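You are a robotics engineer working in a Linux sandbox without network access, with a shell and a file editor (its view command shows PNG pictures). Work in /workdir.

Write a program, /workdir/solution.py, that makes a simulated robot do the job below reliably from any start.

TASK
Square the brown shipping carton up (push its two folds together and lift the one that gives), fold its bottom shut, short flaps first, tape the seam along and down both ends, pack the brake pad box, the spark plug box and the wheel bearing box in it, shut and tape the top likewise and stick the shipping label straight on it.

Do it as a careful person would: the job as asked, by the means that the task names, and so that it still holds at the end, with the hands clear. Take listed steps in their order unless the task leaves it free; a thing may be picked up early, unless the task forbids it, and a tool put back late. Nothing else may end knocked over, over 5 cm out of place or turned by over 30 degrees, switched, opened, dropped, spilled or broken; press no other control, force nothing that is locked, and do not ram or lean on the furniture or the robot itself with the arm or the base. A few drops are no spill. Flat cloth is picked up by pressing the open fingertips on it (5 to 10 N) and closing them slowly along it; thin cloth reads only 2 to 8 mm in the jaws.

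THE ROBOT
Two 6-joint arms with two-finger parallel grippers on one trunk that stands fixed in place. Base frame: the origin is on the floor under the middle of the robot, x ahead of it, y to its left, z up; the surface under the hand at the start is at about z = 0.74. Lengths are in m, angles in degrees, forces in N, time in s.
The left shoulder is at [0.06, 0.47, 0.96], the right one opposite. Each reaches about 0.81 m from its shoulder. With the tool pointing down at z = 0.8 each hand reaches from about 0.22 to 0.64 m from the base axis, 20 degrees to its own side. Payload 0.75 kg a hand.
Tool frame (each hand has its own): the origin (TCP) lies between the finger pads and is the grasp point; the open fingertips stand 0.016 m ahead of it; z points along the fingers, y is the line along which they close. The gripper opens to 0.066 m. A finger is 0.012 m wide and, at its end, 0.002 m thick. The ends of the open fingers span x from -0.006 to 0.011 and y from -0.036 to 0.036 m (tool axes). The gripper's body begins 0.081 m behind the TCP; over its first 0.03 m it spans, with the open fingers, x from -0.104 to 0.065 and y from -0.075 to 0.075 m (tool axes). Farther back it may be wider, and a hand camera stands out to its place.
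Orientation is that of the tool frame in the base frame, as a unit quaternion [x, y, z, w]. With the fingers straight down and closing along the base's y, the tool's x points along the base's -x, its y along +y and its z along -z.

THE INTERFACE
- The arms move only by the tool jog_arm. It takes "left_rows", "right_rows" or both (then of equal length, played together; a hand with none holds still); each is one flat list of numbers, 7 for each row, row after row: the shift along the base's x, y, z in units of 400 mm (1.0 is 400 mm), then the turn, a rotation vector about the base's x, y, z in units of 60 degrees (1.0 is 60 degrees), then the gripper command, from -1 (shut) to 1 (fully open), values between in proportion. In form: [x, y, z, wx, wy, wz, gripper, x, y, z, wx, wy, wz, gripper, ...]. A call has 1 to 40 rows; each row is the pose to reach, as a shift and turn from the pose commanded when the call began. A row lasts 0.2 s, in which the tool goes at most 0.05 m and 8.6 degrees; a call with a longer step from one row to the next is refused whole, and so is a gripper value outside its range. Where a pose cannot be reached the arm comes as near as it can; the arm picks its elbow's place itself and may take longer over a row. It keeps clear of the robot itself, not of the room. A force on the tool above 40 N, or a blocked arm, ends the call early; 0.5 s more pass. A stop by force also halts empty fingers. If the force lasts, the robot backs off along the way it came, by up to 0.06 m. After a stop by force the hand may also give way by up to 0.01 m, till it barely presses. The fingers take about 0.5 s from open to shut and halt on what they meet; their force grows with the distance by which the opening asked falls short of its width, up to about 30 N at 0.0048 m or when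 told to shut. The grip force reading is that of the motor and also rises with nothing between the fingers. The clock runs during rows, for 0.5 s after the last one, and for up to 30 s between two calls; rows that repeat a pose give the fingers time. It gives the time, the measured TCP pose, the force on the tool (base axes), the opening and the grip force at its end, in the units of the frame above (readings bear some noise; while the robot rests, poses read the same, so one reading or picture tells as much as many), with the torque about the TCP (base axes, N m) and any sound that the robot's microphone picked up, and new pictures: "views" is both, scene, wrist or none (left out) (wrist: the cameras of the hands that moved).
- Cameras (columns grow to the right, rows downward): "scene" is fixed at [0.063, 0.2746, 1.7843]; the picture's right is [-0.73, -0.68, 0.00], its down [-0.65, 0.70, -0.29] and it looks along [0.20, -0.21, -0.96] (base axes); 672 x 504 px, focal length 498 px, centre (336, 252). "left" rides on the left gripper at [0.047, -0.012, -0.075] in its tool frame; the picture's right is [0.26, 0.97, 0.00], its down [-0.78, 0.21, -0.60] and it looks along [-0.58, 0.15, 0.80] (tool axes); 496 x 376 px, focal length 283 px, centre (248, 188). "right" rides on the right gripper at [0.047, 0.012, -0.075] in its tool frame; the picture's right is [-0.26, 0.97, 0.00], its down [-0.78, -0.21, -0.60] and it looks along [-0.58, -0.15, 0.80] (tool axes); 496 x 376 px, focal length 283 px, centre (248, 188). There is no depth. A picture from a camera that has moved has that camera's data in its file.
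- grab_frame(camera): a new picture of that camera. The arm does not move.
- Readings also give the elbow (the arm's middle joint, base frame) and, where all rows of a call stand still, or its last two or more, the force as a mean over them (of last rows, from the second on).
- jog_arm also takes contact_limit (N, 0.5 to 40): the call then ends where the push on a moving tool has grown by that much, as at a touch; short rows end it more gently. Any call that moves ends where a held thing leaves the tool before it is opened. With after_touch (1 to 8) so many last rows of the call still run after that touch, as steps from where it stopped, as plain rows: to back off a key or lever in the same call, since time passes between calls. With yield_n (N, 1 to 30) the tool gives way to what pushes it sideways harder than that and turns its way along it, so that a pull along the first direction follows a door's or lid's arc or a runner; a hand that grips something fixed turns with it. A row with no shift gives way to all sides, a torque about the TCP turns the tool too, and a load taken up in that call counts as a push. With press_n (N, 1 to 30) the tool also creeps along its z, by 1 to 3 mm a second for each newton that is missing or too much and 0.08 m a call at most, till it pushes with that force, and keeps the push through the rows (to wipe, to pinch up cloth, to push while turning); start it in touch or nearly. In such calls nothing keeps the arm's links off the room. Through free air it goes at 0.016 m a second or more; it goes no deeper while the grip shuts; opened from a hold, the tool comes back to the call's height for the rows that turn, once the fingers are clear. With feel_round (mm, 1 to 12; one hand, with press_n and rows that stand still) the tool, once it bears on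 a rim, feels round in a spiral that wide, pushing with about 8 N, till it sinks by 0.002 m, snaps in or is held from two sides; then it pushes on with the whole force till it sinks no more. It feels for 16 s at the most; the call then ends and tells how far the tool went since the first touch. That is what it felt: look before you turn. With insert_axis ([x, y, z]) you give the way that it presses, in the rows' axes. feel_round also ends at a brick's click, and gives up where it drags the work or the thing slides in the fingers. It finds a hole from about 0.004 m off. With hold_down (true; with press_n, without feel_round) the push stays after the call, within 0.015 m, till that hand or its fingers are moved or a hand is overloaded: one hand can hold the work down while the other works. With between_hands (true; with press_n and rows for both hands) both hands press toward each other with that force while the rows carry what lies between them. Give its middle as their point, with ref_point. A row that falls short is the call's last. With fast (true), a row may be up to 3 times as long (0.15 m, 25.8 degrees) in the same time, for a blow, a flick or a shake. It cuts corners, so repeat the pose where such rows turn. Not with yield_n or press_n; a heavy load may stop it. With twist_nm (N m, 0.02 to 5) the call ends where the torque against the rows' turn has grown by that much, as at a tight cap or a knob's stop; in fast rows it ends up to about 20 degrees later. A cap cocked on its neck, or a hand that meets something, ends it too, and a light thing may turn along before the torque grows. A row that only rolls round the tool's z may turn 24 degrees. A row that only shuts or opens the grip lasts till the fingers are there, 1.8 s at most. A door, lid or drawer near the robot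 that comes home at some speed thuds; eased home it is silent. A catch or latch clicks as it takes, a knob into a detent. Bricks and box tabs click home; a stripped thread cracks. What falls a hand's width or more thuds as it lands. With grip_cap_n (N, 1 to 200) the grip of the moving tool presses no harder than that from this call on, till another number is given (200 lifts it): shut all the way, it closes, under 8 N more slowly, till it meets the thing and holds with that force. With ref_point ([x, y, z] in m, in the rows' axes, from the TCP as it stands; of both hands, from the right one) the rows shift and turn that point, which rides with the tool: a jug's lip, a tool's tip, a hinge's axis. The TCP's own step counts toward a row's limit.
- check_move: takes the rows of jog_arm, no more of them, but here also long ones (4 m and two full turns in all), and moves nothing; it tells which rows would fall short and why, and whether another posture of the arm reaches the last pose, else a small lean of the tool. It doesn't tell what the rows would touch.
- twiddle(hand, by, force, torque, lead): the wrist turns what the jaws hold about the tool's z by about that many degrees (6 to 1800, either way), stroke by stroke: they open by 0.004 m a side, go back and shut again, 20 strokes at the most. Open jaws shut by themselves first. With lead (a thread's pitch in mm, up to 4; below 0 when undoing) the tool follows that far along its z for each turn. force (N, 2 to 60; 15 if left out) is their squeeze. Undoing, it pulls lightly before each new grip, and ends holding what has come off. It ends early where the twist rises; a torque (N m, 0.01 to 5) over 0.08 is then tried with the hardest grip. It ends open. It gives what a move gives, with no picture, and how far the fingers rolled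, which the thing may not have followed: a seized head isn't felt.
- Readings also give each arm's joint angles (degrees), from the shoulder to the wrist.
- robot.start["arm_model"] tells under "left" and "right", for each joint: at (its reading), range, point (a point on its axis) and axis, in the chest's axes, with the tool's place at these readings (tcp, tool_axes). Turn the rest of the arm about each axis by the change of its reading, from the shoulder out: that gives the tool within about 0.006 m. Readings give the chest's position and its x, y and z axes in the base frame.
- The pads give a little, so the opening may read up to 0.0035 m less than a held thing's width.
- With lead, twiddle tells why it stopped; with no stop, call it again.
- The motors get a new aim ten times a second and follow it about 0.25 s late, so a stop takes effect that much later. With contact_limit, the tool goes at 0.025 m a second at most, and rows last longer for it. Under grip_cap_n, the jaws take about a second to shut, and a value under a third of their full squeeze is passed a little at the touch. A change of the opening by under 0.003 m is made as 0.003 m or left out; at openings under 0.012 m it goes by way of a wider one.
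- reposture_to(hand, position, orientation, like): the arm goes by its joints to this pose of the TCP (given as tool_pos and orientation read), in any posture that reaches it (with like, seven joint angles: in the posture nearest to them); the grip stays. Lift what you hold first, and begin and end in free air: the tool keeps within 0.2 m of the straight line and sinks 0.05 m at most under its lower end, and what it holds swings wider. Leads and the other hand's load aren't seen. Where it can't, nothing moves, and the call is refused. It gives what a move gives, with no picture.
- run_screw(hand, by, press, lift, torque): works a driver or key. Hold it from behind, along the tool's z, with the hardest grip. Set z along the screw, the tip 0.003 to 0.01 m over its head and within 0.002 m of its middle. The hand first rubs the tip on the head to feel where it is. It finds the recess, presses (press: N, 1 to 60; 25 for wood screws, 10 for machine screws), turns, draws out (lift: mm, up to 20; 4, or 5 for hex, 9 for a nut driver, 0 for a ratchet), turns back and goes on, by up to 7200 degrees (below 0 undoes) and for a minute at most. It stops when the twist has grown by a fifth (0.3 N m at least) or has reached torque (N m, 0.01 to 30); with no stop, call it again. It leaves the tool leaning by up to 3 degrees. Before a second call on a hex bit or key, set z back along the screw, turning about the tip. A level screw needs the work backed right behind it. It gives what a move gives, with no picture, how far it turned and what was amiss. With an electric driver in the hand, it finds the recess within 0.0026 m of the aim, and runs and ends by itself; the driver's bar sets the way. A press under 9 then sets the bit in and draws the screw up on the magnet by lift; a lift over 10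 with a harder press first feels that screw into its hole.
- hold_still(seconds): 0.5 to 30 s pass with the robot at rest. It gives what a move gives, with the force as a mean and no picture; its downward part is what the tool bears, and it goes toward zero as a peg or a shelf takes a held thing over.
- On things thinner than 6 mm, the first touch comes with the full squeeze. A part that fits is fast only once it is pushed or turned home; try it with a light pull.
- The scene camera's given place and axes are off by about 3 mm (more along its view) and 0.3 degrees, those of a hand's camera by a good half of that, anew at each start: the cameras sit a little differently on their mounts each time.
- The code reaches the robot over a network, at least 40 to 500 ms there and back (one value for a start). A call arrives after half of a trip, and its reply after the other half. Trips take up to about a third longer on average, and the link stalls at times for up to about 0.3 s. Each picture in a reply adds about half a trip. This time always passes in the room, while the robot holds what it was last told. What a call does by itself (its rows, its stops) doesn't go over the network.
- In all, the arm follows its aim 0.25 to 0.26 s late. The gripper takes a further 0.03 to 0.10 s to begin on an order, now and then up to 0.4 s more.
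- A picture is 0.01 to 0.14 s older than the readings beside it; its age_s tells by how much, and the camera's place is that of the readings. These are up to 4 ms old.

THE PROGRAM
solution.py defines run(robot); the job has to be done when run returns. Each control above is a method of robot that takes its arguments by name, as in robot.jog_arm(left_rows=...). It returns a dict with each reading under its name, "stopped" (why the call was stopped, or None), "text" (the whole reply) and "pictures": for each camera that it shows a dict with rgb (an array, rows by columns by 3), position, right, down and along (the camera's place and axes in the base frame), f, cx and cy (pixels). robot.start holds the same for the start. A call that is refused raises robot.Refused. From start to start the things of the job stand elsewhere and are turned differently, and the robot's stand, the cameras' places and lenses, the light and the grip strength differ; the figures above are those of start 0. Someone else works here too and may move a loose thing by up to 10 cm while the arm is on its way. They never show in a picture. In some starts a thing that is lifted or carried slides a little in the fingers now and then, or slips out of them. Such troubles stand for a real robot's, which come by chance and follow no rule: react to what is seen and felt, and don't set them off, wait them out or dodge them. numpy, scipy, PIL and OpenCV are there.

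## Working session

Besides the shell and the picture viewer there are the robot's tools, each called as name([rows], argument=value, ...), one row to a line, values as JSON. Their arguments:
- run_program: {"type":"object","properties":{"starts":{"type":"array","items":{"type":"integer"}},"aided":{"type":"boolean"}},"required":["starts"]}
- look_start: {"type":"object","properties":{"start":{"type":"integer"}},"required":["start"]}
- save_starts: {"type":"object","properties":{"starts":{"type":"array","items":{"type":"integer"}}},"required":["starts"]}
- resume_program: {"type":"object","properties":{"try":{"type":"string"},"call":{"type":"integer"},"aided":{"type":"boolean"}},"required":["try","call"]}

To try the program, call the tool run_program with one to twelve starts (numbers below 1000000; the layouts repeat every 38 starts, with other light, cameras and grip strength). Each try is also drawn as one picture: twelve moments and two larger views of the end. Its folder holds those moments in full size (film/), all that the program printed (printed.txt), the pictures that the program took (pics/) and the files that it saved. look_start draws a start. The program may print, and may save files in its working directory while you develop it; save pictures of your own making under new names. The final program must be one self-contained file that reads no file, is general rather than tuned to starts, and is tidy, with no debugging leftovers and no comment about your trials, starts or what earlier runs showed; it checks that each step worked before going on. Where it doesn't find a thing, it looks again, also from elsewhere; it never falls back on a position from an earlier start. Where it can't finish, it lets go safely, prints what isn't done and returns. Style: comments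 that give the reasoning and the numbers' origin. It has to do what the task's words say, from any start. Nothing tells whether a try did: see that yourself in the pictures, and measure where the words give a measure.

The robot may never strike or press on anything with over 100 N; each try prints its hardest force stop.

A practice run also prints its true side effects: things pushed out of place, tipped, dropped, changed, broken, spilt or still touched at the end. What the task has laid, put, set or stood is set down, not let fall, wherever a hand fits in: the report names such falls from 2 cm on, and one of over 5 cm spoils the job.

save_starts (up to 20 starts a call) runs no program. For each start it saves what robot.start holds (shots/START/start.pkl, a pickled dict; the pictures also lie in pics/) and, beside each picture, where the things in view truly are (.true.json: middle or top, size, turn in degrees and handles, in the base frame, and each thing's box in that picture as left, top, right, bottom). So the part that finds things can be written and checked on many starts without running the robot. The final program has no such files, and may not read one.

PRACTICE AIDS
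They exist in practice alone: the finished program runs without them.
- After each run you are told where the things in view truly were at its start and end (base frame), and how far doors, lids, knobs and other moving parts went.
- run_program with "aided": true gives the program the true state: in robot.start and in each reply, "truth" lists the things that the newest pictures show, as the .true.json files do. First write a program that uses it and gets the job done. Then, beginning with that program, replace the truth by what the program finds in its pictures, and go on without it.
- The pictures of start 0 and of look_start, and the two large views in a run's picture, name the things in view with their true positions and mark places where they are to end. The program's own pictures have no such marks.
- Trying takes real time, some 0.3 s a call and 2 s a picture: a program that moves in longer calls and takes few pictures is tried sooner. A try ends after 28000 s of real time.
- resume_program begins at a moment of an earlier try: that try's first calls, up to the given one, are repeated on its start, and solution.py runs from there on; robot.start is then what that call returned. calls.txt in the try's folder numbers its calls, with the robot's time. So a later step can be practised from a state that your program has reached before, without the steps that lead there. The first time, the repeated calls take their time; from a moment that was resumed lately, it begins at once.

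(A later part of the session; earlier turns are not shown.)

```bash
cd /workdir; cat src/p1_arms.py
```

```text
import functools
import math
import re

import cv2
import numpy as np
from scipy import ndimage, optimize
from scipy.spatial.transform import Rotation

X, Y, Z = np.eye(3)
TABLE = 0.74
OPEN = 0.066


class Trouble(Exception):
    """A step did not go as it should."""


class Halted(Trouble):
    """The robot ended a move early."""


# ------------------------------------------------------------------ geometry

def unit(v):
    return np.asarray(v, float) / np.linalg.norm(v)


def rot(axis, degrees):
    return Rotation.from_rotvec(unit(axis) * math.radians(degrees)).as_matrix()


def sin(degrees):
    return math.sin(math.radians(degrees))


def cos(degrees):
    return math.cos(math.radians(degrees))


def heading(degrees):
    return np.array([cos(degrees), sin(degrees), 0.0])


def azimuth(v):
    return math.degrees(math.atan2(v[1], v[0]))


def wrap(degrees, period=360.0):
    return (degrees + period / 2) % period - period / 2


def turn_between(a, b):
    """Rotation vector, in degrees, that takes orientation a to b."""
    return np.degrees(Rotation.from_matrix(b @ a.T).as_rotvec())


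def turned(axes, by):
    return Rotation.from_rotvec(np.radians(by)).as_matrix() @ axes


DOWN = np.diag([-1.0, 1.0, -1.0])
TIP = np.array([0.0, 0.0, 0.0155])      # the ends of the shut fingers, in the tool frame


def tilt(toward, lean, roll=0.0):
    """Fingers leaning off straight down so that they point toward an azimuth.
    Roll 0: jaws side by side, camera underneath; +-90: one jaw over the other."""
    return rot(Z, toward) @ rot(Y, -lean) @ DOWN @ rot(Z, roll)


def at(point, axes, offset=TIP):
    """The tool pose that puts a point of the tool at a place."""
    return np.asarray(point, float) - axes @ offset, axes


def jaw(axes, toward, back=0.0, opening=OPEN):
    """The tool-frame place of the end of that open finger which lies toward a direction;
    with back, of a point that far up its outer face, which slopes by 24 degrees."""
    return np.array([0, (opening / 2 + 0.445 * back) * np.sign(axes[:, 1] @ toward), TIP[2] - back])


# ------------------------------------------------------------------ the arms

# Link lengths and joint ranges as robot.start["arm_model"] gives them.
UPPER, FORE, HAND, ELBOW_OFFSET = 0.3059, 0.300, 0.1998, 11.31
REACH = UPPER + FORE - 0.013        # of the wrist, short of a straight elbow
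JOINT_RANGE = np.array([[-175, 175], [-104, 70], [2, 178], [-175, 175], [-105, 126], [-175, 175]])
# How far each joint stays behind its command by friction (degrees) and how far it gives
# (degrees per N m). These and the weights in Arm.sag are fitted to the joints' readings.
FRICTION = np.array([0.27, 0.50, 0.42, 0.11, 0.11, 0.28])
SOFTNESS = np.array([0.82, 0.30, 0.30, 0.75, 0.30, 2.0])
JOINT_ERRORS = np.array([1.0, 0.4, 0.4, 2.5, 2.0, 3.0])      # by about so many degrees the joints' readings are off
PRIOR = 4


def joint_room(q):
    return np.minimum(q - JOINT_RANGE[:, 0], JOINT_RANGE[:, 1] - q).min()


class Arm:
    """One arm's readings, and a model of it that tells which command brings the tool to a pose
    with a given push. The joints are so soft (up to 6 mm for each newton) that a push is best
    made by adding the joints' give to the command."""

    def __init__(self, name, reading):
        self.name = name
        self.side = 1 if name == 'left' else -1
        self.shoulder = np.array([0.06, 0.47 * self.side, 0.96])
        self.errors = np.zeros(6)       # what the joints truly stand at, less what they read
        self.read(reading)
        self.grip = self.width
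        self.slack = np.zeros(6)
        self.push = np.zeros(3)         # the force that the tool is to exert,
        self.contact = TIP              # at this point of the tool
        self.load, self.load_at = 0.0, np.zeros(3)
        self.holding = None
        self.learn()

    def read(self, reading):
        self.told = np.array(reading[self.name + '_tool_pos'], float), Rotation.from_quat(reading[self.name + '_orientation']).as_matrix()
        self.force = np.array(reading[self.name + '_wrist_force'], float)
        self.width = reading[self.name + '_width']
        q = np.delete(reading[self.name + '_joint angles'], 2).astype(float)
        q[[0, 3, 5]] *= -self.side      # the left arm counts its rolling joints the other way
        self.joints = self.inverse(*self.told, q) + self.errors
        self.pos, self.axes = self.forward(self.joints)

    def correct(self, errors):
        self.errors, self.joints = self.errors + errors, self.joints + errors
        self.aim = self.pos, self.axes = self.forward(self.joints)

    def carried(self, eye, axes, q, change):
        """Where the hand's camera gets to when the joints change from q."""
        (pos, hand), (new_pos, new_hand) = self.forward(q), self.forward(q + change)
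        return new_pos + new_hand @ hand.T @ (eye - pos), axes @ hand @ new_hand.T

    def point(self):
        return self.pos + self.axes @ self.contact

    def lag(self):
        """How far the contact point stays behind its aim."""
        return self.aim[0] + self.aim[1] @ self.contact - self.point()

    def forward(self, q):
        waist = rot(Z, q[0])
        fore = waist @ rot(Y, q[1] + q[2])
        axes = fore @ rot(Z, q[3]) @ rot(Y, q[4]) @ rot(Z, q[5])
        elbow = self.shoulder + UPPER * (waist @ rot(Y, q[1] + ELBOW_OFFSET))[:, 2]
        return elbow + FORE * fore[:, 2] + HAND * axes[:, 2], axes

    def inverse(self, pos, axes, near=None):
        w = pos - HAND * axes[:, 2] - self.shoulder
        d = min(np.linalg.norm(w), UPPER + FORE - 1e-6)
        waist = azimuth(w)
        pitch = math.degrees(math.atan2(math.hypot(w[0], w[1]), w[2]))
        upper = pitch - math.degrees(math.acos((UPPER ** 2 + d * d - FORE ** 2) / (2 * UPPER * d)))
        fore = pitch + math.degrees(math.acos((FORE ** 2 + d * d - UPPER ** 2) / (2 * FORE * d)))
        m = (rot(Z, waist) @ rot(Y, fore)).T @ axes
        wrist = np.degrees([math.atan2(m[1, 2], m[0, 2]), math.acos(np.clip(m[2, 2], -1, 1)),
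                            math.atan2(m[2, 1], -m[2, 0])])
        if near is not None:            # the wrist reaches each orientation in two ways
            both = [near[3:] + wrap(c - near[3:]) for c in (wrist, wrist * [1, -1, 1] + [180, 0, 180])]
            wrist = min(both, key=lambda c: np.abs(c - near[3:]).sum())
        return np.r_[waist, upper - ELBOW_OFFSET, fore - upper + ELBOW_OFFSET, wrist]

    def within_reach(self, pos, axes, *rest, about=np.zeros(3)):
        """The same pose, with the hand leaning about one of its points till the wrist can get there."""
        for _ in range(100):
            wrist = pos - HAND * axes[:, 2] - self.shoulder
            if np.linalg.norm(wrist) <= REACH:
                break
            pos, axes = at(pos + axes @ about, rot(np.cross(axes[:, 2], wrist), 0.5) @ axes, about)
        return (pos, axes, *rest)

    def posture(self, poses):
        """The joint angles for the first of these poses from which the arm can follow them all,
        and the room in degrees that is left to the joints' ends on the way."""
        q = self.inverse(*poses[0][:2])
        choices = []
        for first in (q, np.r_[q[:3], wrap(q[3:] * [1, -1, 1] + [180, 0, 180])]):
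            now, room = first, np.inf
            for pose in poses:
                now = self.inverse(*pose[:2], now)
                room = min(room, joint_room(now - self.errors))
            choices.append((first, room))
        return min(choices, key=lambda c: abs(c[0][3]) + 50 * max(0, 8 - c[1]))

    def sag(self, q):
        """Degrees to add to each joint to make up for the arm's weight."""
        upper, fore, roll, bend = q[1] + ELBOW_OFFSET, q[1] + q[2], q[3], q[4]
        elbow, wrist = UPPER * sin(upper), FORE * sin(fore)
        hand = HAND * (sin(fore) * cos(bend) + cos(fore) * cos(roll) * sin(bend))
        return np.array([0, -2.9 * elbow - 1.8 * wrist - 1.3 * hand, -1.8 * wrist - 1.0 * hand,
                         2.5 * HAND * sin(fore) * sin(roll) * sin(bend),
                         -1.6 * HAND * (cos(fore) * sin(bend) + sin(fore) * cos(roll) * cos(bend)), 0])

    def levers(self, q, offset):
        """Metres that a point of the tool moves for a radian of each joint."""
        places = np.array([pos + axes @ offset for pos, axes in map(self.forward, q + 0.01 * np.eye(7, 6, -1))])
        return (places[1:] - places[0]) / math.radians(0.01)

    def give(self):
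        """Metres that the contact point gives for each newton, as a matrix."""
        levers = self.levers(self.joints, self.contact)
        return levers.T @ np.diag(np.radians(SOFTNESS)) @ levers

    def lead(self, q, slack, push):
        """The command under which the joints come to rest at q."""
        q = q + self.sag(q) + slack
        if push.any():
            q = q + SOFTNESS * (self.levers(q, self.contact) @ push)
        if self.load:
            q = q + SOFTNESS * self.levers(q, self.load_at)[:, 2] * self.load
        return self.forward(q - self.errors)

    def follow(self, pos, axes, before):
        """The joint angles for the next pose of a path. With the wrist nearly straight, its two rolling
        joints would whirl against each other, and the robot gives up. One can stand in for the other
        there, so they are kept slow and off their ends at the cost of a slight turn of the hand."""
        q = self.inverse(pos, axes, before)
        pace, limit = 8 + abs(q[4]), 172 - 30 / (1 + abs(q[4]))
        low, high = np.clip(JOINT_RANGE + [2, -2], -limit, limit).T + self.errors
        roll = np.clip(q[3], before[3] - pace, before[3] + pace)
        last = q[5] + (q[3] - roll) * cos(q[4])
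        roll = np.clip(roll + (last - np.clip(last, low[5], high[5])) * cos(q[4]), low[3], high[3])
        eased = np.clip(np.r_[q[:3], roll, q[4] * cos(q[3] - roll), q[5] + (q[3] - roll) * cos(q[4])], low, high)
        if not np.allclose(eased, q): CLIPS.append((self.name, np.round(q), np.round(eased)))  # DEBUG
        return q if np.allclose(eased, q) else self.shift_to(pos, eased)

    def steps(self, path):
        """Commands for a dense path of (pos, axes, opening, push)."""
        before, slack, out = self.inverse(*self.aim, self.joints), self.slack, []
        for pos, axes, grip, push in path:
            q = self.follow(pos, axes, before)
            slack = np.clip(slack + 15 * (q - before), -FRICTION, FRICTION)
            before = q
            out.append((*self.lead(q, slack, push), grip, push, slack, self.forward(q)))
        return out

    def shift_to(self, pos, q):
        """Bring the tool to a place by the shoulder and elbow alone, keeping off their ends and
        keeping the wrist from over the shoulder, where the arm would whirl round."""
        now = q.copy()
        for _ in range(6):
            pos = pos + max(0, 0.09 - UPPER * sin(now[1] + ELBOW_OFFSET) - FORE * sin(now[1] + now[2])) * heading(now[0])
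            levers = self.levers(now, np.zeros(3))[:3]
            now[:3] += np.degrees(np.linalg.solve(levers @ levers.T + 0.002 * np.eye(3), levers @ (pos - self.forward(now)[0])))
            now = np.clip(now, np.minimum(q, JOINT_RANGE[:, 0] + 20), np.maximum(q, JOINT_RANGE[:, 1] - 20))
        return now

    def way_to(self, pos, q):
        """Poses that take the tool to a place in a straight line while the wrist's joints turn
        evenly to those of q. Unlike an even turn of the tool, this can pass a straight wrist."""
        start = self.inverse(*self.aim, self.joints)
        count = math.ceil(max(np.abs(q - start).sum() / 9, np.linalg.norm(pos - self.aim[0]) / 0.04, 1))
        return [self.forward(self.shift_to(self.aim[0] + f * (pos - self.aim[0]), start + f * (q - start)))
                for f in np.arange(1, count + 1) / count]

    def learn(self):
        """In free air, whatever is left between aim and reading is an error in the estimate of
        the robot's command, from which all rows count."""
        self.command = self.lead(self.joints, self.slack, self.push)
        self.aim = (self.pos, self.axes)

    def rebase(self):
        """After a stop the robot takes the measured pose as its command."""
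        self.command, self.aim = self.told, (self.pos, self.axes)
        self.push = np.zeros(3)
        self.slack = np.clip(-self.sag(self.joints), -FRICTION, FRICTION)


class Rig:
    """Moves both arms along waypoints (pos, axes, opening, push); None keeps a value."""

    def __init__(self, robot):
        self.robot = robot
        self.left, self.right = self.arms = Arm('left', robot.start), Arm('right', robot.start)
        self.heard = []
        self.scene_error = np.zeros(3)      # of that camera's given place
        self.time = robot.start['time_s']  # DEBUG

    def note(self, reading):
        for arm in self.arms:
            arm.read(reading)
        self.heard += re.findall(r'\w+', ' '.join(re.findall(r'heard: (.*)', reading['text'])))
        self.time = reading['time_s']  # DEBUG
        remark(reading)  # DEBUG

    def move(self, paths, speed=0.15, turn=35.0, touching=False, wait=0, **options):
        if not paths:
            return
        paths = {a: [w] if isinstance(w, tuple) else list(w) for a, w in paths.items()}
        dense = {a: [] for a in paths}
        now = {a: (*a.aim, a.grip, a.push) for a in paths}
        for i in range(max(map(len, paths.values()))):
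            goal = {a: tuple(old if new is None else np.asarray(new, float)
                             for old, new in zip(now[a], (*w[min(i, len(w) - 1)], None, None, None)))
                    for a, w in paths.items()}
            turns = {a: turn_between(now[a][1], goal[a][1]) for a in paths}
            seconds = max(max(np.linalg.norm(goal[a][0] - now[a][0]) / speed, np.linalg.norm(turns[a]) / turn,
                              np.linalg.norm(goal[a][3] - now[a][3]) / 15) for a in paths)
            count = max(1, math.ceil(seconds / 0.2 - 1e-6))
            for a in paths:
                for f in np.arange(1, count + 1) / count:
                    pos, grip, push = (now[a][k] + f * (goal[a][k] - now[a][k]) for k in (0, 2, 3))
                    dense[a].append(a.within_reach(pos, turned(now[a][1], f * turns[a]), grip, push))
            now = goal
        self.play({a: a.steps(dense[a] + dense[a][-1:] * wait) for a in paths}, options)
        if not touching:
            for a in paths:
                a.learn()

    def play(self, wanted, options, patience=4):
        clips()  # DEBUG
        steps, last = {a: [] for a in wanted}, {a: a.command for a in wanted}
        for row in zip(*wanted.values()):       # a row may be 0.05 m and 8.6 degrees long
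            row = dict(zip(wanted, row))
            turns = {a: turn_between(last[a][1], row[a][1]) for a in row}
            count = max(math.ceil(max(np.linalg.norm(row[a][0] - last[a][0]) / 0.049,
                                      np.linalg.norm(turns[a]) / 8.5, 0.1)) for a in row)
            for a in row:
                steps[a] += [(last[a][0] + f * (row[a][0] - last[a][0]), turned(last[a][1], f * turns[a]), *row[a][2:])
                             for f in np.arange(1, count + 1) / count]
            last = row
        total, first = len(next(iter(steps.values()))), 0
        while first < total:
            end = first + 1                     # a call takes 40 rows, and turns of under 180 degrees
            while end < min(total, first + 40) and all(
                    np.linalg.norm(turn_between(a.command[1], steps[a][end][1])) < 170 for a in steps):
                end += 1
            rows = {a.name + '_rows': [float(x) for pos, axes, grip, *_ in steps[a][first:end]
                                       for x in (*(pos - a.command[0]) / 0.4, *turn_between(a.command[1], axes) / 60,
                                                 np.clip(2 * grip / OPEN - 1, -1, 1))] for a in steps}
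            reading = self.robot.jog_arm(**rows, **options)
            self.note(reading)
            short = re.search(r'(left|right) hand out of reach.*?row (\d+).*', reading['text'])
            if short:
                end = first + int(short.group(2))
            for a in steps:
                pos, axes, a.grip, a.push, a.slack, a.aim = steps[a][end - 1]
                a.command = (pos, axes)
            if reading['stopped']:
                for a in steps:
                    a.rebase()
                why = str(reading['stopped'])
                if 'left the tool' not in why or any(a.holding and a.name + ' hand' in why for a in steps):
                    raise Halted(why)
                row = first + int(re.search(r'row (\d+)', why).group(1)) - 1        # nothing was meant to be held
                return self.play({a: steps[a][min(row, total - 1):] for a in steps}, options, patience)
            if short:                           # that ended the call; the rows after it may well be reached
                getattr(self, short.group(1)).learn()
                if not patience:
                    raise Halted(short.group())
                return self.play({a: steps[a][end:] for a in steps}, options, patience - 1)
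            first = end

    def travel(self, goals, above=0.0):
        """Go through free air to the first of each arm's poses, in a posture that suits them all.
        The hand may roll right round on the way; it has done so when it is that far above the pose."""
        goals = {a: [a.within_reach(*pose) for pose in ([g] if isinstance(g, tuple) else g)] for a, g in goals.items()}
        postures = {a: a.posture(g)[0] for a, g in goals.items()}

        def go(height):
            self.move({a: [(*pose, *g[0][2:3]) for pose in a.way_to(g[0][0] + height * Z, postures[a])] for a, g in goals.items()},
                      speed=0.25, turn=42)

        go(above)
        for a, q in postures.items():
            if abs(q[4]) > 15 and abs(a.joints[3] - q[3]) > 90:     # the wrist went round the other way
                print('REPOSTURE', a.name, np.round(a.joints), np.round(q))  # DEBUG
                self.note(self.robot.reposture_to(
                    hand=a.name, position=a.command[0].tolist(), orientation=Rotation.from_matrix(a.command[1]).as_quat().tolist(),
                    like=np.insert(q * [-a.side, 1, 1, -a.side, 1, -a.side], 2, 0).tolist()))
                a.learn()
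        if above:
            go(0)

    def hoist(self, arm, height):
        """Raise a hand by the shoulder and elbow alone."""
        self.move({arm: arm.way_to(arm.aim[0] + height * Z, arm.joints)}, speed=0.2)

    def place(self, paths, within=0.0012, **options):
        """Move through free air, and correct until the readings are on the last waypoint."""
        self.move(paths, **options)
        goals = {a: (w if isinstance(w, tuple) else w[-1])[:2] for a, w in paths.items()}
        for limit in (0.03, 0.015, 0.012, 0.01):
            miss = {a: np.linalg.norm(g[0] - a.pos) for a, g in goals.items()}
            if max(miss.values()) > limit:
                raise Halted('a hand does not get to its place')
            if max(miss.values()) > within and limit > 0.01:
                self.move({a: g for a, g in goals.items() if miss[a] > within})

    def grip(self, arm, opening, newtons=200):
        self.move({arm: (None, None, opening)}, touching=True, wait=6 if newtons < 200 else 4, grip_cap_n=newtons)

    def wait(self, seconds):
        self.note(self.robot.hold_still(seconds=seconds))

    def look(self, camera='scene'):
        """A picture, with the camera's pose corrected."""
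        picture = self.robot.grab_frame(camera=camera)['pictures'][camera]
        eye, axes = np.array(picture['position'], float), np.array([picture[k] for k in ('right', 'down', 'along')], float)
        if camera == 'scene':
            eye += self.scene_error
        else:
            arm = getattr(self, camera)
            eye, axes = arm.carried(eye, axes, arm.joints - arm.errors, arm.errors)
        return {**picture, 'position': eye, 'right': axes[0], 'down': axes[1], 'along': axes[2]}
```

```bash
cd /workdir; cat src/p2_things.py; cat src/dbg.py src/dbg_eyes.py
```

```text
# ------------------------------------------------------------------ the things

# The carton, measured in pictures: half the distances between its hinges, the height of its
# walls, the depth of its flaps and the thickness of its board.
HALF_LONG, HALF_WIDE, WALL, FLAP, BOARD = 0.120, 0.085, 0.101, 0.086, 0.004
# Heights of the long flaps' hinges while it stands on its open top flaps, and on its shut bottom.
BOTTOM_UP, UPRIGHT = TABLE + FLAP + WALL + 0.0005, TABLE + WALL + 0.002
FLOOR = TABLE + 2 * BOARD
BOXES = {'brake pad box': (0.082, 0.052, 0.030), 'spark plug box': (0.088, 0.044, 0.024),
         'wheel bearing box': (0.054, 0.054, 0.024)}
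FLAT_SPAN, FLAT_DEPTH = HALF_LONG + HALF_WIDE, WALL / 2 + FLAP     # half its size while it lies flat
LABEL, FEEDER, FEEDER_BEHIND = (0.114, 0.076), (0.118, 0.120, 0.075), 0.026
# The tape gun lies on its side plate. Its frame: x from the handle to the head, z up.
GUN_MIDDLE = TABLE + 0.029
GUN_GRIP, GUN_ROLLER, GUN_WEIGHT = np.array([-0.042, -0.017, -0.002]), np.array([0.1415, -0.0485, 0]), 3.3
GUN_HUB, HUB_RADIUS, ROLL_RADIUS, ROLLER_RADIUS, TAPE_WIDTH = np.array([0.037, 0.008]), 0.037, 0.055, 0.012, 0.048


class Spot:
    """Where a thing stands: its middle and the azimuth of its length. Called with distances
    along it and across it and a height, it gives that point."""

    def __init__(self, centre, yaw):
        self.centre, self.yaw = np.array([centre[0], centre[1], 0.0]), yaw
        self.u, self.v, self.axes = heading(yaw), heading(yaw + 90), rot(Z, yaw)

    def __call__(self, along, across, height):
        return self.centre + along * self.u + across * self.v + height * Z

    def __repr__(self):  # DEBUG
        return f'({self.centre[0]:.4f},{self.centre[1]:.4f},{self.yaw:.1f})'  # DEBUG

    def placed(self, points):
        return self.centre + points @ self.axes.T

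    def moved(self, along, across=0.0, turn=0.0):
        return Spot(self(along, across, 0), self.yaw + turn)

    def toward(self, other, share):
        return Spot(self.centre + share * (other.centre - self.centre), self.yaw + share * (other.yaw - self.yaw))

    def facing(self, yaw, period=180):
        """The same place, named by that one of its equal turns which is nearest to yaw."""
        return Spot(self.centre, yaw + wrap(self.yaw - yaw, period))


def on_flap(carton, out, hinge, angle, radius, gap=BOARD):
    """A point just outside the flap on the side toward out, and the flap's normal there.
    The angle counts inward from upright. The short flaps hinge one board lower."""
    short = abs(out @ carton.u) > 0.5
    normal = sin(angle) * Z + cos(angle) * out
    point = carton(0, 0, hinge - BOARD * short) + (HALF_LONG if short else HALF_WIDE) * out
    return point + radius * (cos(angle) * Z - sin(angle) * out) + gap * normal, normal


def corners(x, y, z):
    return np.array(np.meshgrid(x, y, z)).reshape(3, -1).T


# Points round the flat carton, from the middle of the long wall that lies on the table.
FLAT_RIM = np.vstack([corners(np.linspace(-1, 1, 21), [-1, 1], [0]), corners([-1, 1], np.linspace(-1, 1, 15), [0])]
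                     ) * [FLAT_SPAN, FLAT_DEPTH, 0] + [HALF_WIDE, 0, TABLE + 0.005]


def hand_shape(opening):
    """Points on the hand, in the tool frame: the tapering fingers, their rail, the motor and
    the two lumps beside it."""
    fingers = [corners([-0.006 - 0.25 * b, 0.002, 0.009 + 0.25 * b], np.outer([-1, 1], [opening / 2, opening / 2 + 0.003 + 0.42 * b]),
                       [TIP[2] - b]) for b in np.linspace(0, 0.07, 6)]
    return np.vstack(fingers + [corners([-0.025, 0, 0.025], np.linspace(-0.075, 0.075, 7), [-0.081, -0.106]),
                                corners([-0.104, -0.082, -0.06], [-0.021, 0.021], [-0.105, -0.135]),
                                corners([0.037, 0.062], [-0.025, 0, 0.025], [-0.065, -0.088]),
                                corners([-0.032, 0.032], [-0.032, 0.032], [-0.14, -0.18, -0.225])])


class Block:
    """A box-shaped obstacle that reaches down to the floor."""

    def __init__(self, spot, length, width, top):
        self.middle, self.axes, self.half = spot(0, 0, top / 2), spot.axes, np.array([length, width, top]) / 2

    def distance(self, points):
        """From the nearest of these points; below zero inside."""
        beyond = np.abs((points - self.middle) @ self.axes) - self.half
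        return (np.linalg.norm(np.maximum(beyond, 0), axis=-1) + np.minimum(beyond.max(axis=-1), 0)).min()


# The robot's own platform ends at x = 0.16 and z = 0.83, and the robot keeps its hands 21 mm off it.
PLATFORM = Block(Spot((-0.119, 0), 0), 0.6, 1.6, 0.845)


def blocks(name, spot):
    """The room that a thing takes up."""
    if name in BOXES:
        return [Block(spot, *BOXES[name][:2], TABLE + BOXES[name][2])]
    if name == 'label':
        return [Block(spot, *LABEL, TABLE + FEEDER[2]), Block(spot.moved(FEEDER_BEHIND), *FEEDER[:2], TABLE + FEEDER[2])]
    top = 2 * GUN_MIDDLE - TABLE
    return [Block(spot.moved(-0.089, -0.017), 0.128, 0.024, GUN_MIDDLE + 0.013), Block(spot.moved(0.12, -0.03), 0.07, 0.066, top)] + [
        Block(spot.moved(*GUN_HUB, turn), 0.104, 0.058, top) for turn in (0, 60, 120)]


def clearance(points, obstacles):
    return min(block.distance(points) for block in obstacles)


def hand_points(pos, axes, opening=OPEN, *_):
    return pos + hand_shape(opening) @ axes.T

# ---- debug helpers
import pickle, traceback
np.set_printoptions(linewidth=200, suppress=True, precision=4)
CLIPS = []; SHOTS = []; DATA = []
def clips():
    if CLIPS:
        c = max(CLIPS, key=lambda c: np.abs(c[1] - c[2]).max())
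        if np.abs(c[1] - c[2]).max() > 12: print('CLIP', len(CLIPS), c[0][0], c[1][3:].astype(int), c[2][3:].astype(int))
        CLIPS.clear()
def remark(r):
    rem = [l for l in r['text'].split('\n') if l and not l.startswith(('left_', 'right_', 'chest', 'time_s', 'left joints', 'right joints', 'stops so far', 'heard: rip', 'heard: snap'))]
    if rem: print('REMARK', r['time_s'], rem)
def short_names(r):
    return {t['name'].replace('brown shipping carton', 'C').replace(' flap', '').replace('bottom', 'bot').replace('C ', ''): t for t in r.get('truth', [])}
def truth(rig, cam='scene'):
    r = rig.robot.grab_frame(camera=cam); SHOTS.append((cam, np.asarray(r['pictures'][cam]['position']).tolist(), int(np.asarray(r['pictures'][cam]['rgb'], int).sum()), r.get('truth')))
    return short_names(r)
def corner(T):
    for k, f in (('left wall', 0), ('right wall', 0), ('back wall', 1)):
        if k in T: return 180 - T[k]['now'] if f else T[k]['now']
def state(rig, cam='scene', names=(), T=None):
    T = T or truth(rig, cam); c = T.get('C', {})
    print('  t', rig.time, 'ang', corner(T), c.get('centre'), 'yaw', c.get('yaw'), 'tilt', c.get('tilt'), {k: round(v['now']) for k, v in sorted(T.items()) if k.endswith(('top', 'bot')) and abs(v['now']) > 2},
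          [(k[:5], v.get('centre'), v.get('yaw'), v.get('tilt')) for k, v in T.items() if any(n in k for n in names)] or '')
    return T
def show(*arms):
    for a in arms: print(' ', a.name[0], 'lag', np.round(a.lag() * 1000).astype(int), 'F', np.round(a.force).astype(int), 'at', np.round(a.point(), 3), 'q', np.round(a.joints).astype(int), end='')
    print()
def resumed(rig):
    for a in rig.arms:
        if rig.robot.start[a.name + '_grasp_force'] > 8: a.grip = 0
def guarded(f):
    def run(robot):
        try: f(robot)
        except Exception: print(traceback.format_exc()[-900:])
        pickle.dump(SHOTS, open('truths.pkl', 'wb')); pickle.dump(DATA, open('data.pkl', 'wb')); print('\n' * 3 + ' ' * 3000)
    return run
_look = Rig.look
def look(self, camera='scene'):
    real, box = self.robot, []
    self.robot = type('R', (), {'grab_frame': staticmethod(lambda **k: box.append(real.grab_frame(**k)) or box[0])})
    try: p = _look(self, camera)
    finally: self.robot = real
    self.last = {**box[0], 'pictures': {camera: p}}; return p
Rig.look = look
def _check(self, what, cam='scene', *names):
    print('--', what, end=' '); show(*self.arms); state(self.rig, cam, names)
def _check_gun(self, what, top):
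    c, R = self.carton, self.right; T = truth(self.rig); g = T.get('red tape gun'); F = np.c_[c.u, c.v, Z]
    G = R.axes @ self.seat.T; I = lambda x: ' '.join('%d' % round(v) for v in x); true = ''
    mid = [np.array(T[k]['centre']) + 0.122 * c.u * np.sign((c.centre - T[k]['centre']) @ c.u) for k in ('left wall', 'right wall') if k in T]
    if mid: self.mid = mid[0] * [1, 1, 0]
    mid = getattr(self, 'mid', c.centre)
    if g:
        d = unit(np.array(g['centre']) - g['handles'][0]); z = G[:, 2] * [1, 1, 0]; z = unit(z) * sin(g.get('tilt', 90)) + Z * cos(g.get('tilt', 90)); z = unit(z - d * (z @ d)); Gt = np.c_[d, np.cross(z, d), z] @ rot(Z, -10.3)
        place = (g['centre'] + Gt @ GUN_ROLLER - mid - top * Z) @ F
        true = 'TRUE %s psi %.0f hv %.0f t%d' % (I(1000 * (g['centre'] + Gt @ GUN_ROLLER - mid - top * Z) @ F), math.degrees(math.atan2(Gt[:, 0] @ c.u, -Gt[2, 0])), 1000 * (g['handles'][0] - mid) @ c.v, g.get('tilt', 0))
    print('--', what if isinstance(what, str) else I(np.array(what) * [1000, 1000, 1, 1, 1, 1, 1000][:len(what)]), '| rol', I(1000 * (R.point() - c(0, 0, top)) @ F), '| F', I(R.force @ F), '|',
          true, ('box ' + I(1000 * (mid - c.centre) @ F[:, :2])) * isinstance(what, str), 'w%.1f' % (1000 * R.width), ''.join(h[0] for h in self.rig.heard), 'o', I(turn_between(R.aim[1], R.axes) @ F))
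    DATA.append(dict(what=what, q=R.joints.copy(), read=(R.pos, R.axes), gun=g, push=R.push.copy(), seat=self.seat, yaw=c.yaw, w=R.width))
    return place if g else None
Job.check, Job.check_gun = _check, _check_gun
def face(d, o, a, b, w, h, px=0.0005):
    i, j = np.meshgrid(np.arange(w / px), np.arange(h / px)); P = o + i[..., None] * px * a + j[..., None] * px * b - d['position']
    z = P @ d['along']; return cv2.remap(np.ascontiguousarray(d['rgb']), (d['cx'] + d['f'] * (P @ d['right']) / z - 0.5).astype('f4'), (d['cy'] + d['f'] * (P @ d['down']) / z - 0.5).astype('f4'), cv2.INTER_CUBIC)
KEPT = [0]
def keep(view, bodies):
    im = cv2.resize(view.rgb[..., ::-1], None, fx=2, fy=2, interpolation=cv2.INTER_CUBIC); P = np.vstack(bodies); a, b, t, n = view.outline(bodies)
    for p in view.pixels(P[a] + t * (P[b] - P[a])): cv2.circle(im, (int(2 * p[0] + 1), int(2 * p[1] + 1)), 1, (255, 255, 0), -1)
    if im.shape[1] > 1000:
        c = np.clip(np.int32(2 * view.pixels(P.mean(0))), [248, 188], [im.shape[1] - 248, im.shape[0] - 188]); im = im[c[1] - 188:c[1] + 188, c[0] - 248:c[0] + 248]
    else: im = cv2.resize(im, None, fx=0.5, fy=0.5, interpolation=cv2.INTER_AREA)
    KEPT[0] += 1; cv2.imwrite('fit%02d.jpg' % KEPT[0], im)
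def _report(self, name, spot, share, corner_=None):
    T = short_names(self.rig.last); t = None; more = ''
    if name == 'carton':
        yaw = next((T[k]['yaw'] for k in ('C', 'inside') if k in T), None)
        for p, q in (('left wall', 'right wall'), ('C', 'back wall')):
            if p in T and q in T and yaw is not None: t = Spot((np.array(T[p]['centre']) + T[q]['centre']) / 2, yaw); break
        more = 'corner %.1f true %s' % (corner_, corner(T)) + ' ' + str({k: round(v['now']) for k, v in sorted(T.items()) if k.endswith(('top', 'bot')) and abs(v['now']) > 2})
    elif name == 'lying':
        more = 'corner %.1f true %s' % (corner_, corner(T))
        if 'C' in T: t = Spot(T['C']['centre'], T['C']['yaw'])
    else:
        k = {'gun': 'red tape gun', 'label': 'shipping label'}.get(name, name)
        if k in T: t = Spot(T[k]['centre'], T[k]['yaw'] + 90 * (name == 'label'))
    print('SEE', name[:6], spot, '%.2f' % share, '' if t is None else 'err %.0f %.0f %.0f' % (*(1000 * (spot.centre - t.centre)[:2]), wrap(spot.yaw - t.yaw, 90)), more)
def _show_tape(self, view):
    c, top = self.carton, self.hinge + BOARD; KEPT[0] += 1
    cv2.imwrite('fit%02d.jpg' % KEPT[0], face(self.rig.last['pictures']['scene'], c(-0.2, 0.15, top), c.u, -c.v, 0.3968, 0.3008, 0.0008)[..., ::-1])
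Job.report, Job.show_tape, Job.keep = _report, _show_tape, staticmethod(keep)
def do(job, first=0, last=99):
    for what, step in job.steps()[first:last]:
        print('=====', what, job.rig.time); step()
```

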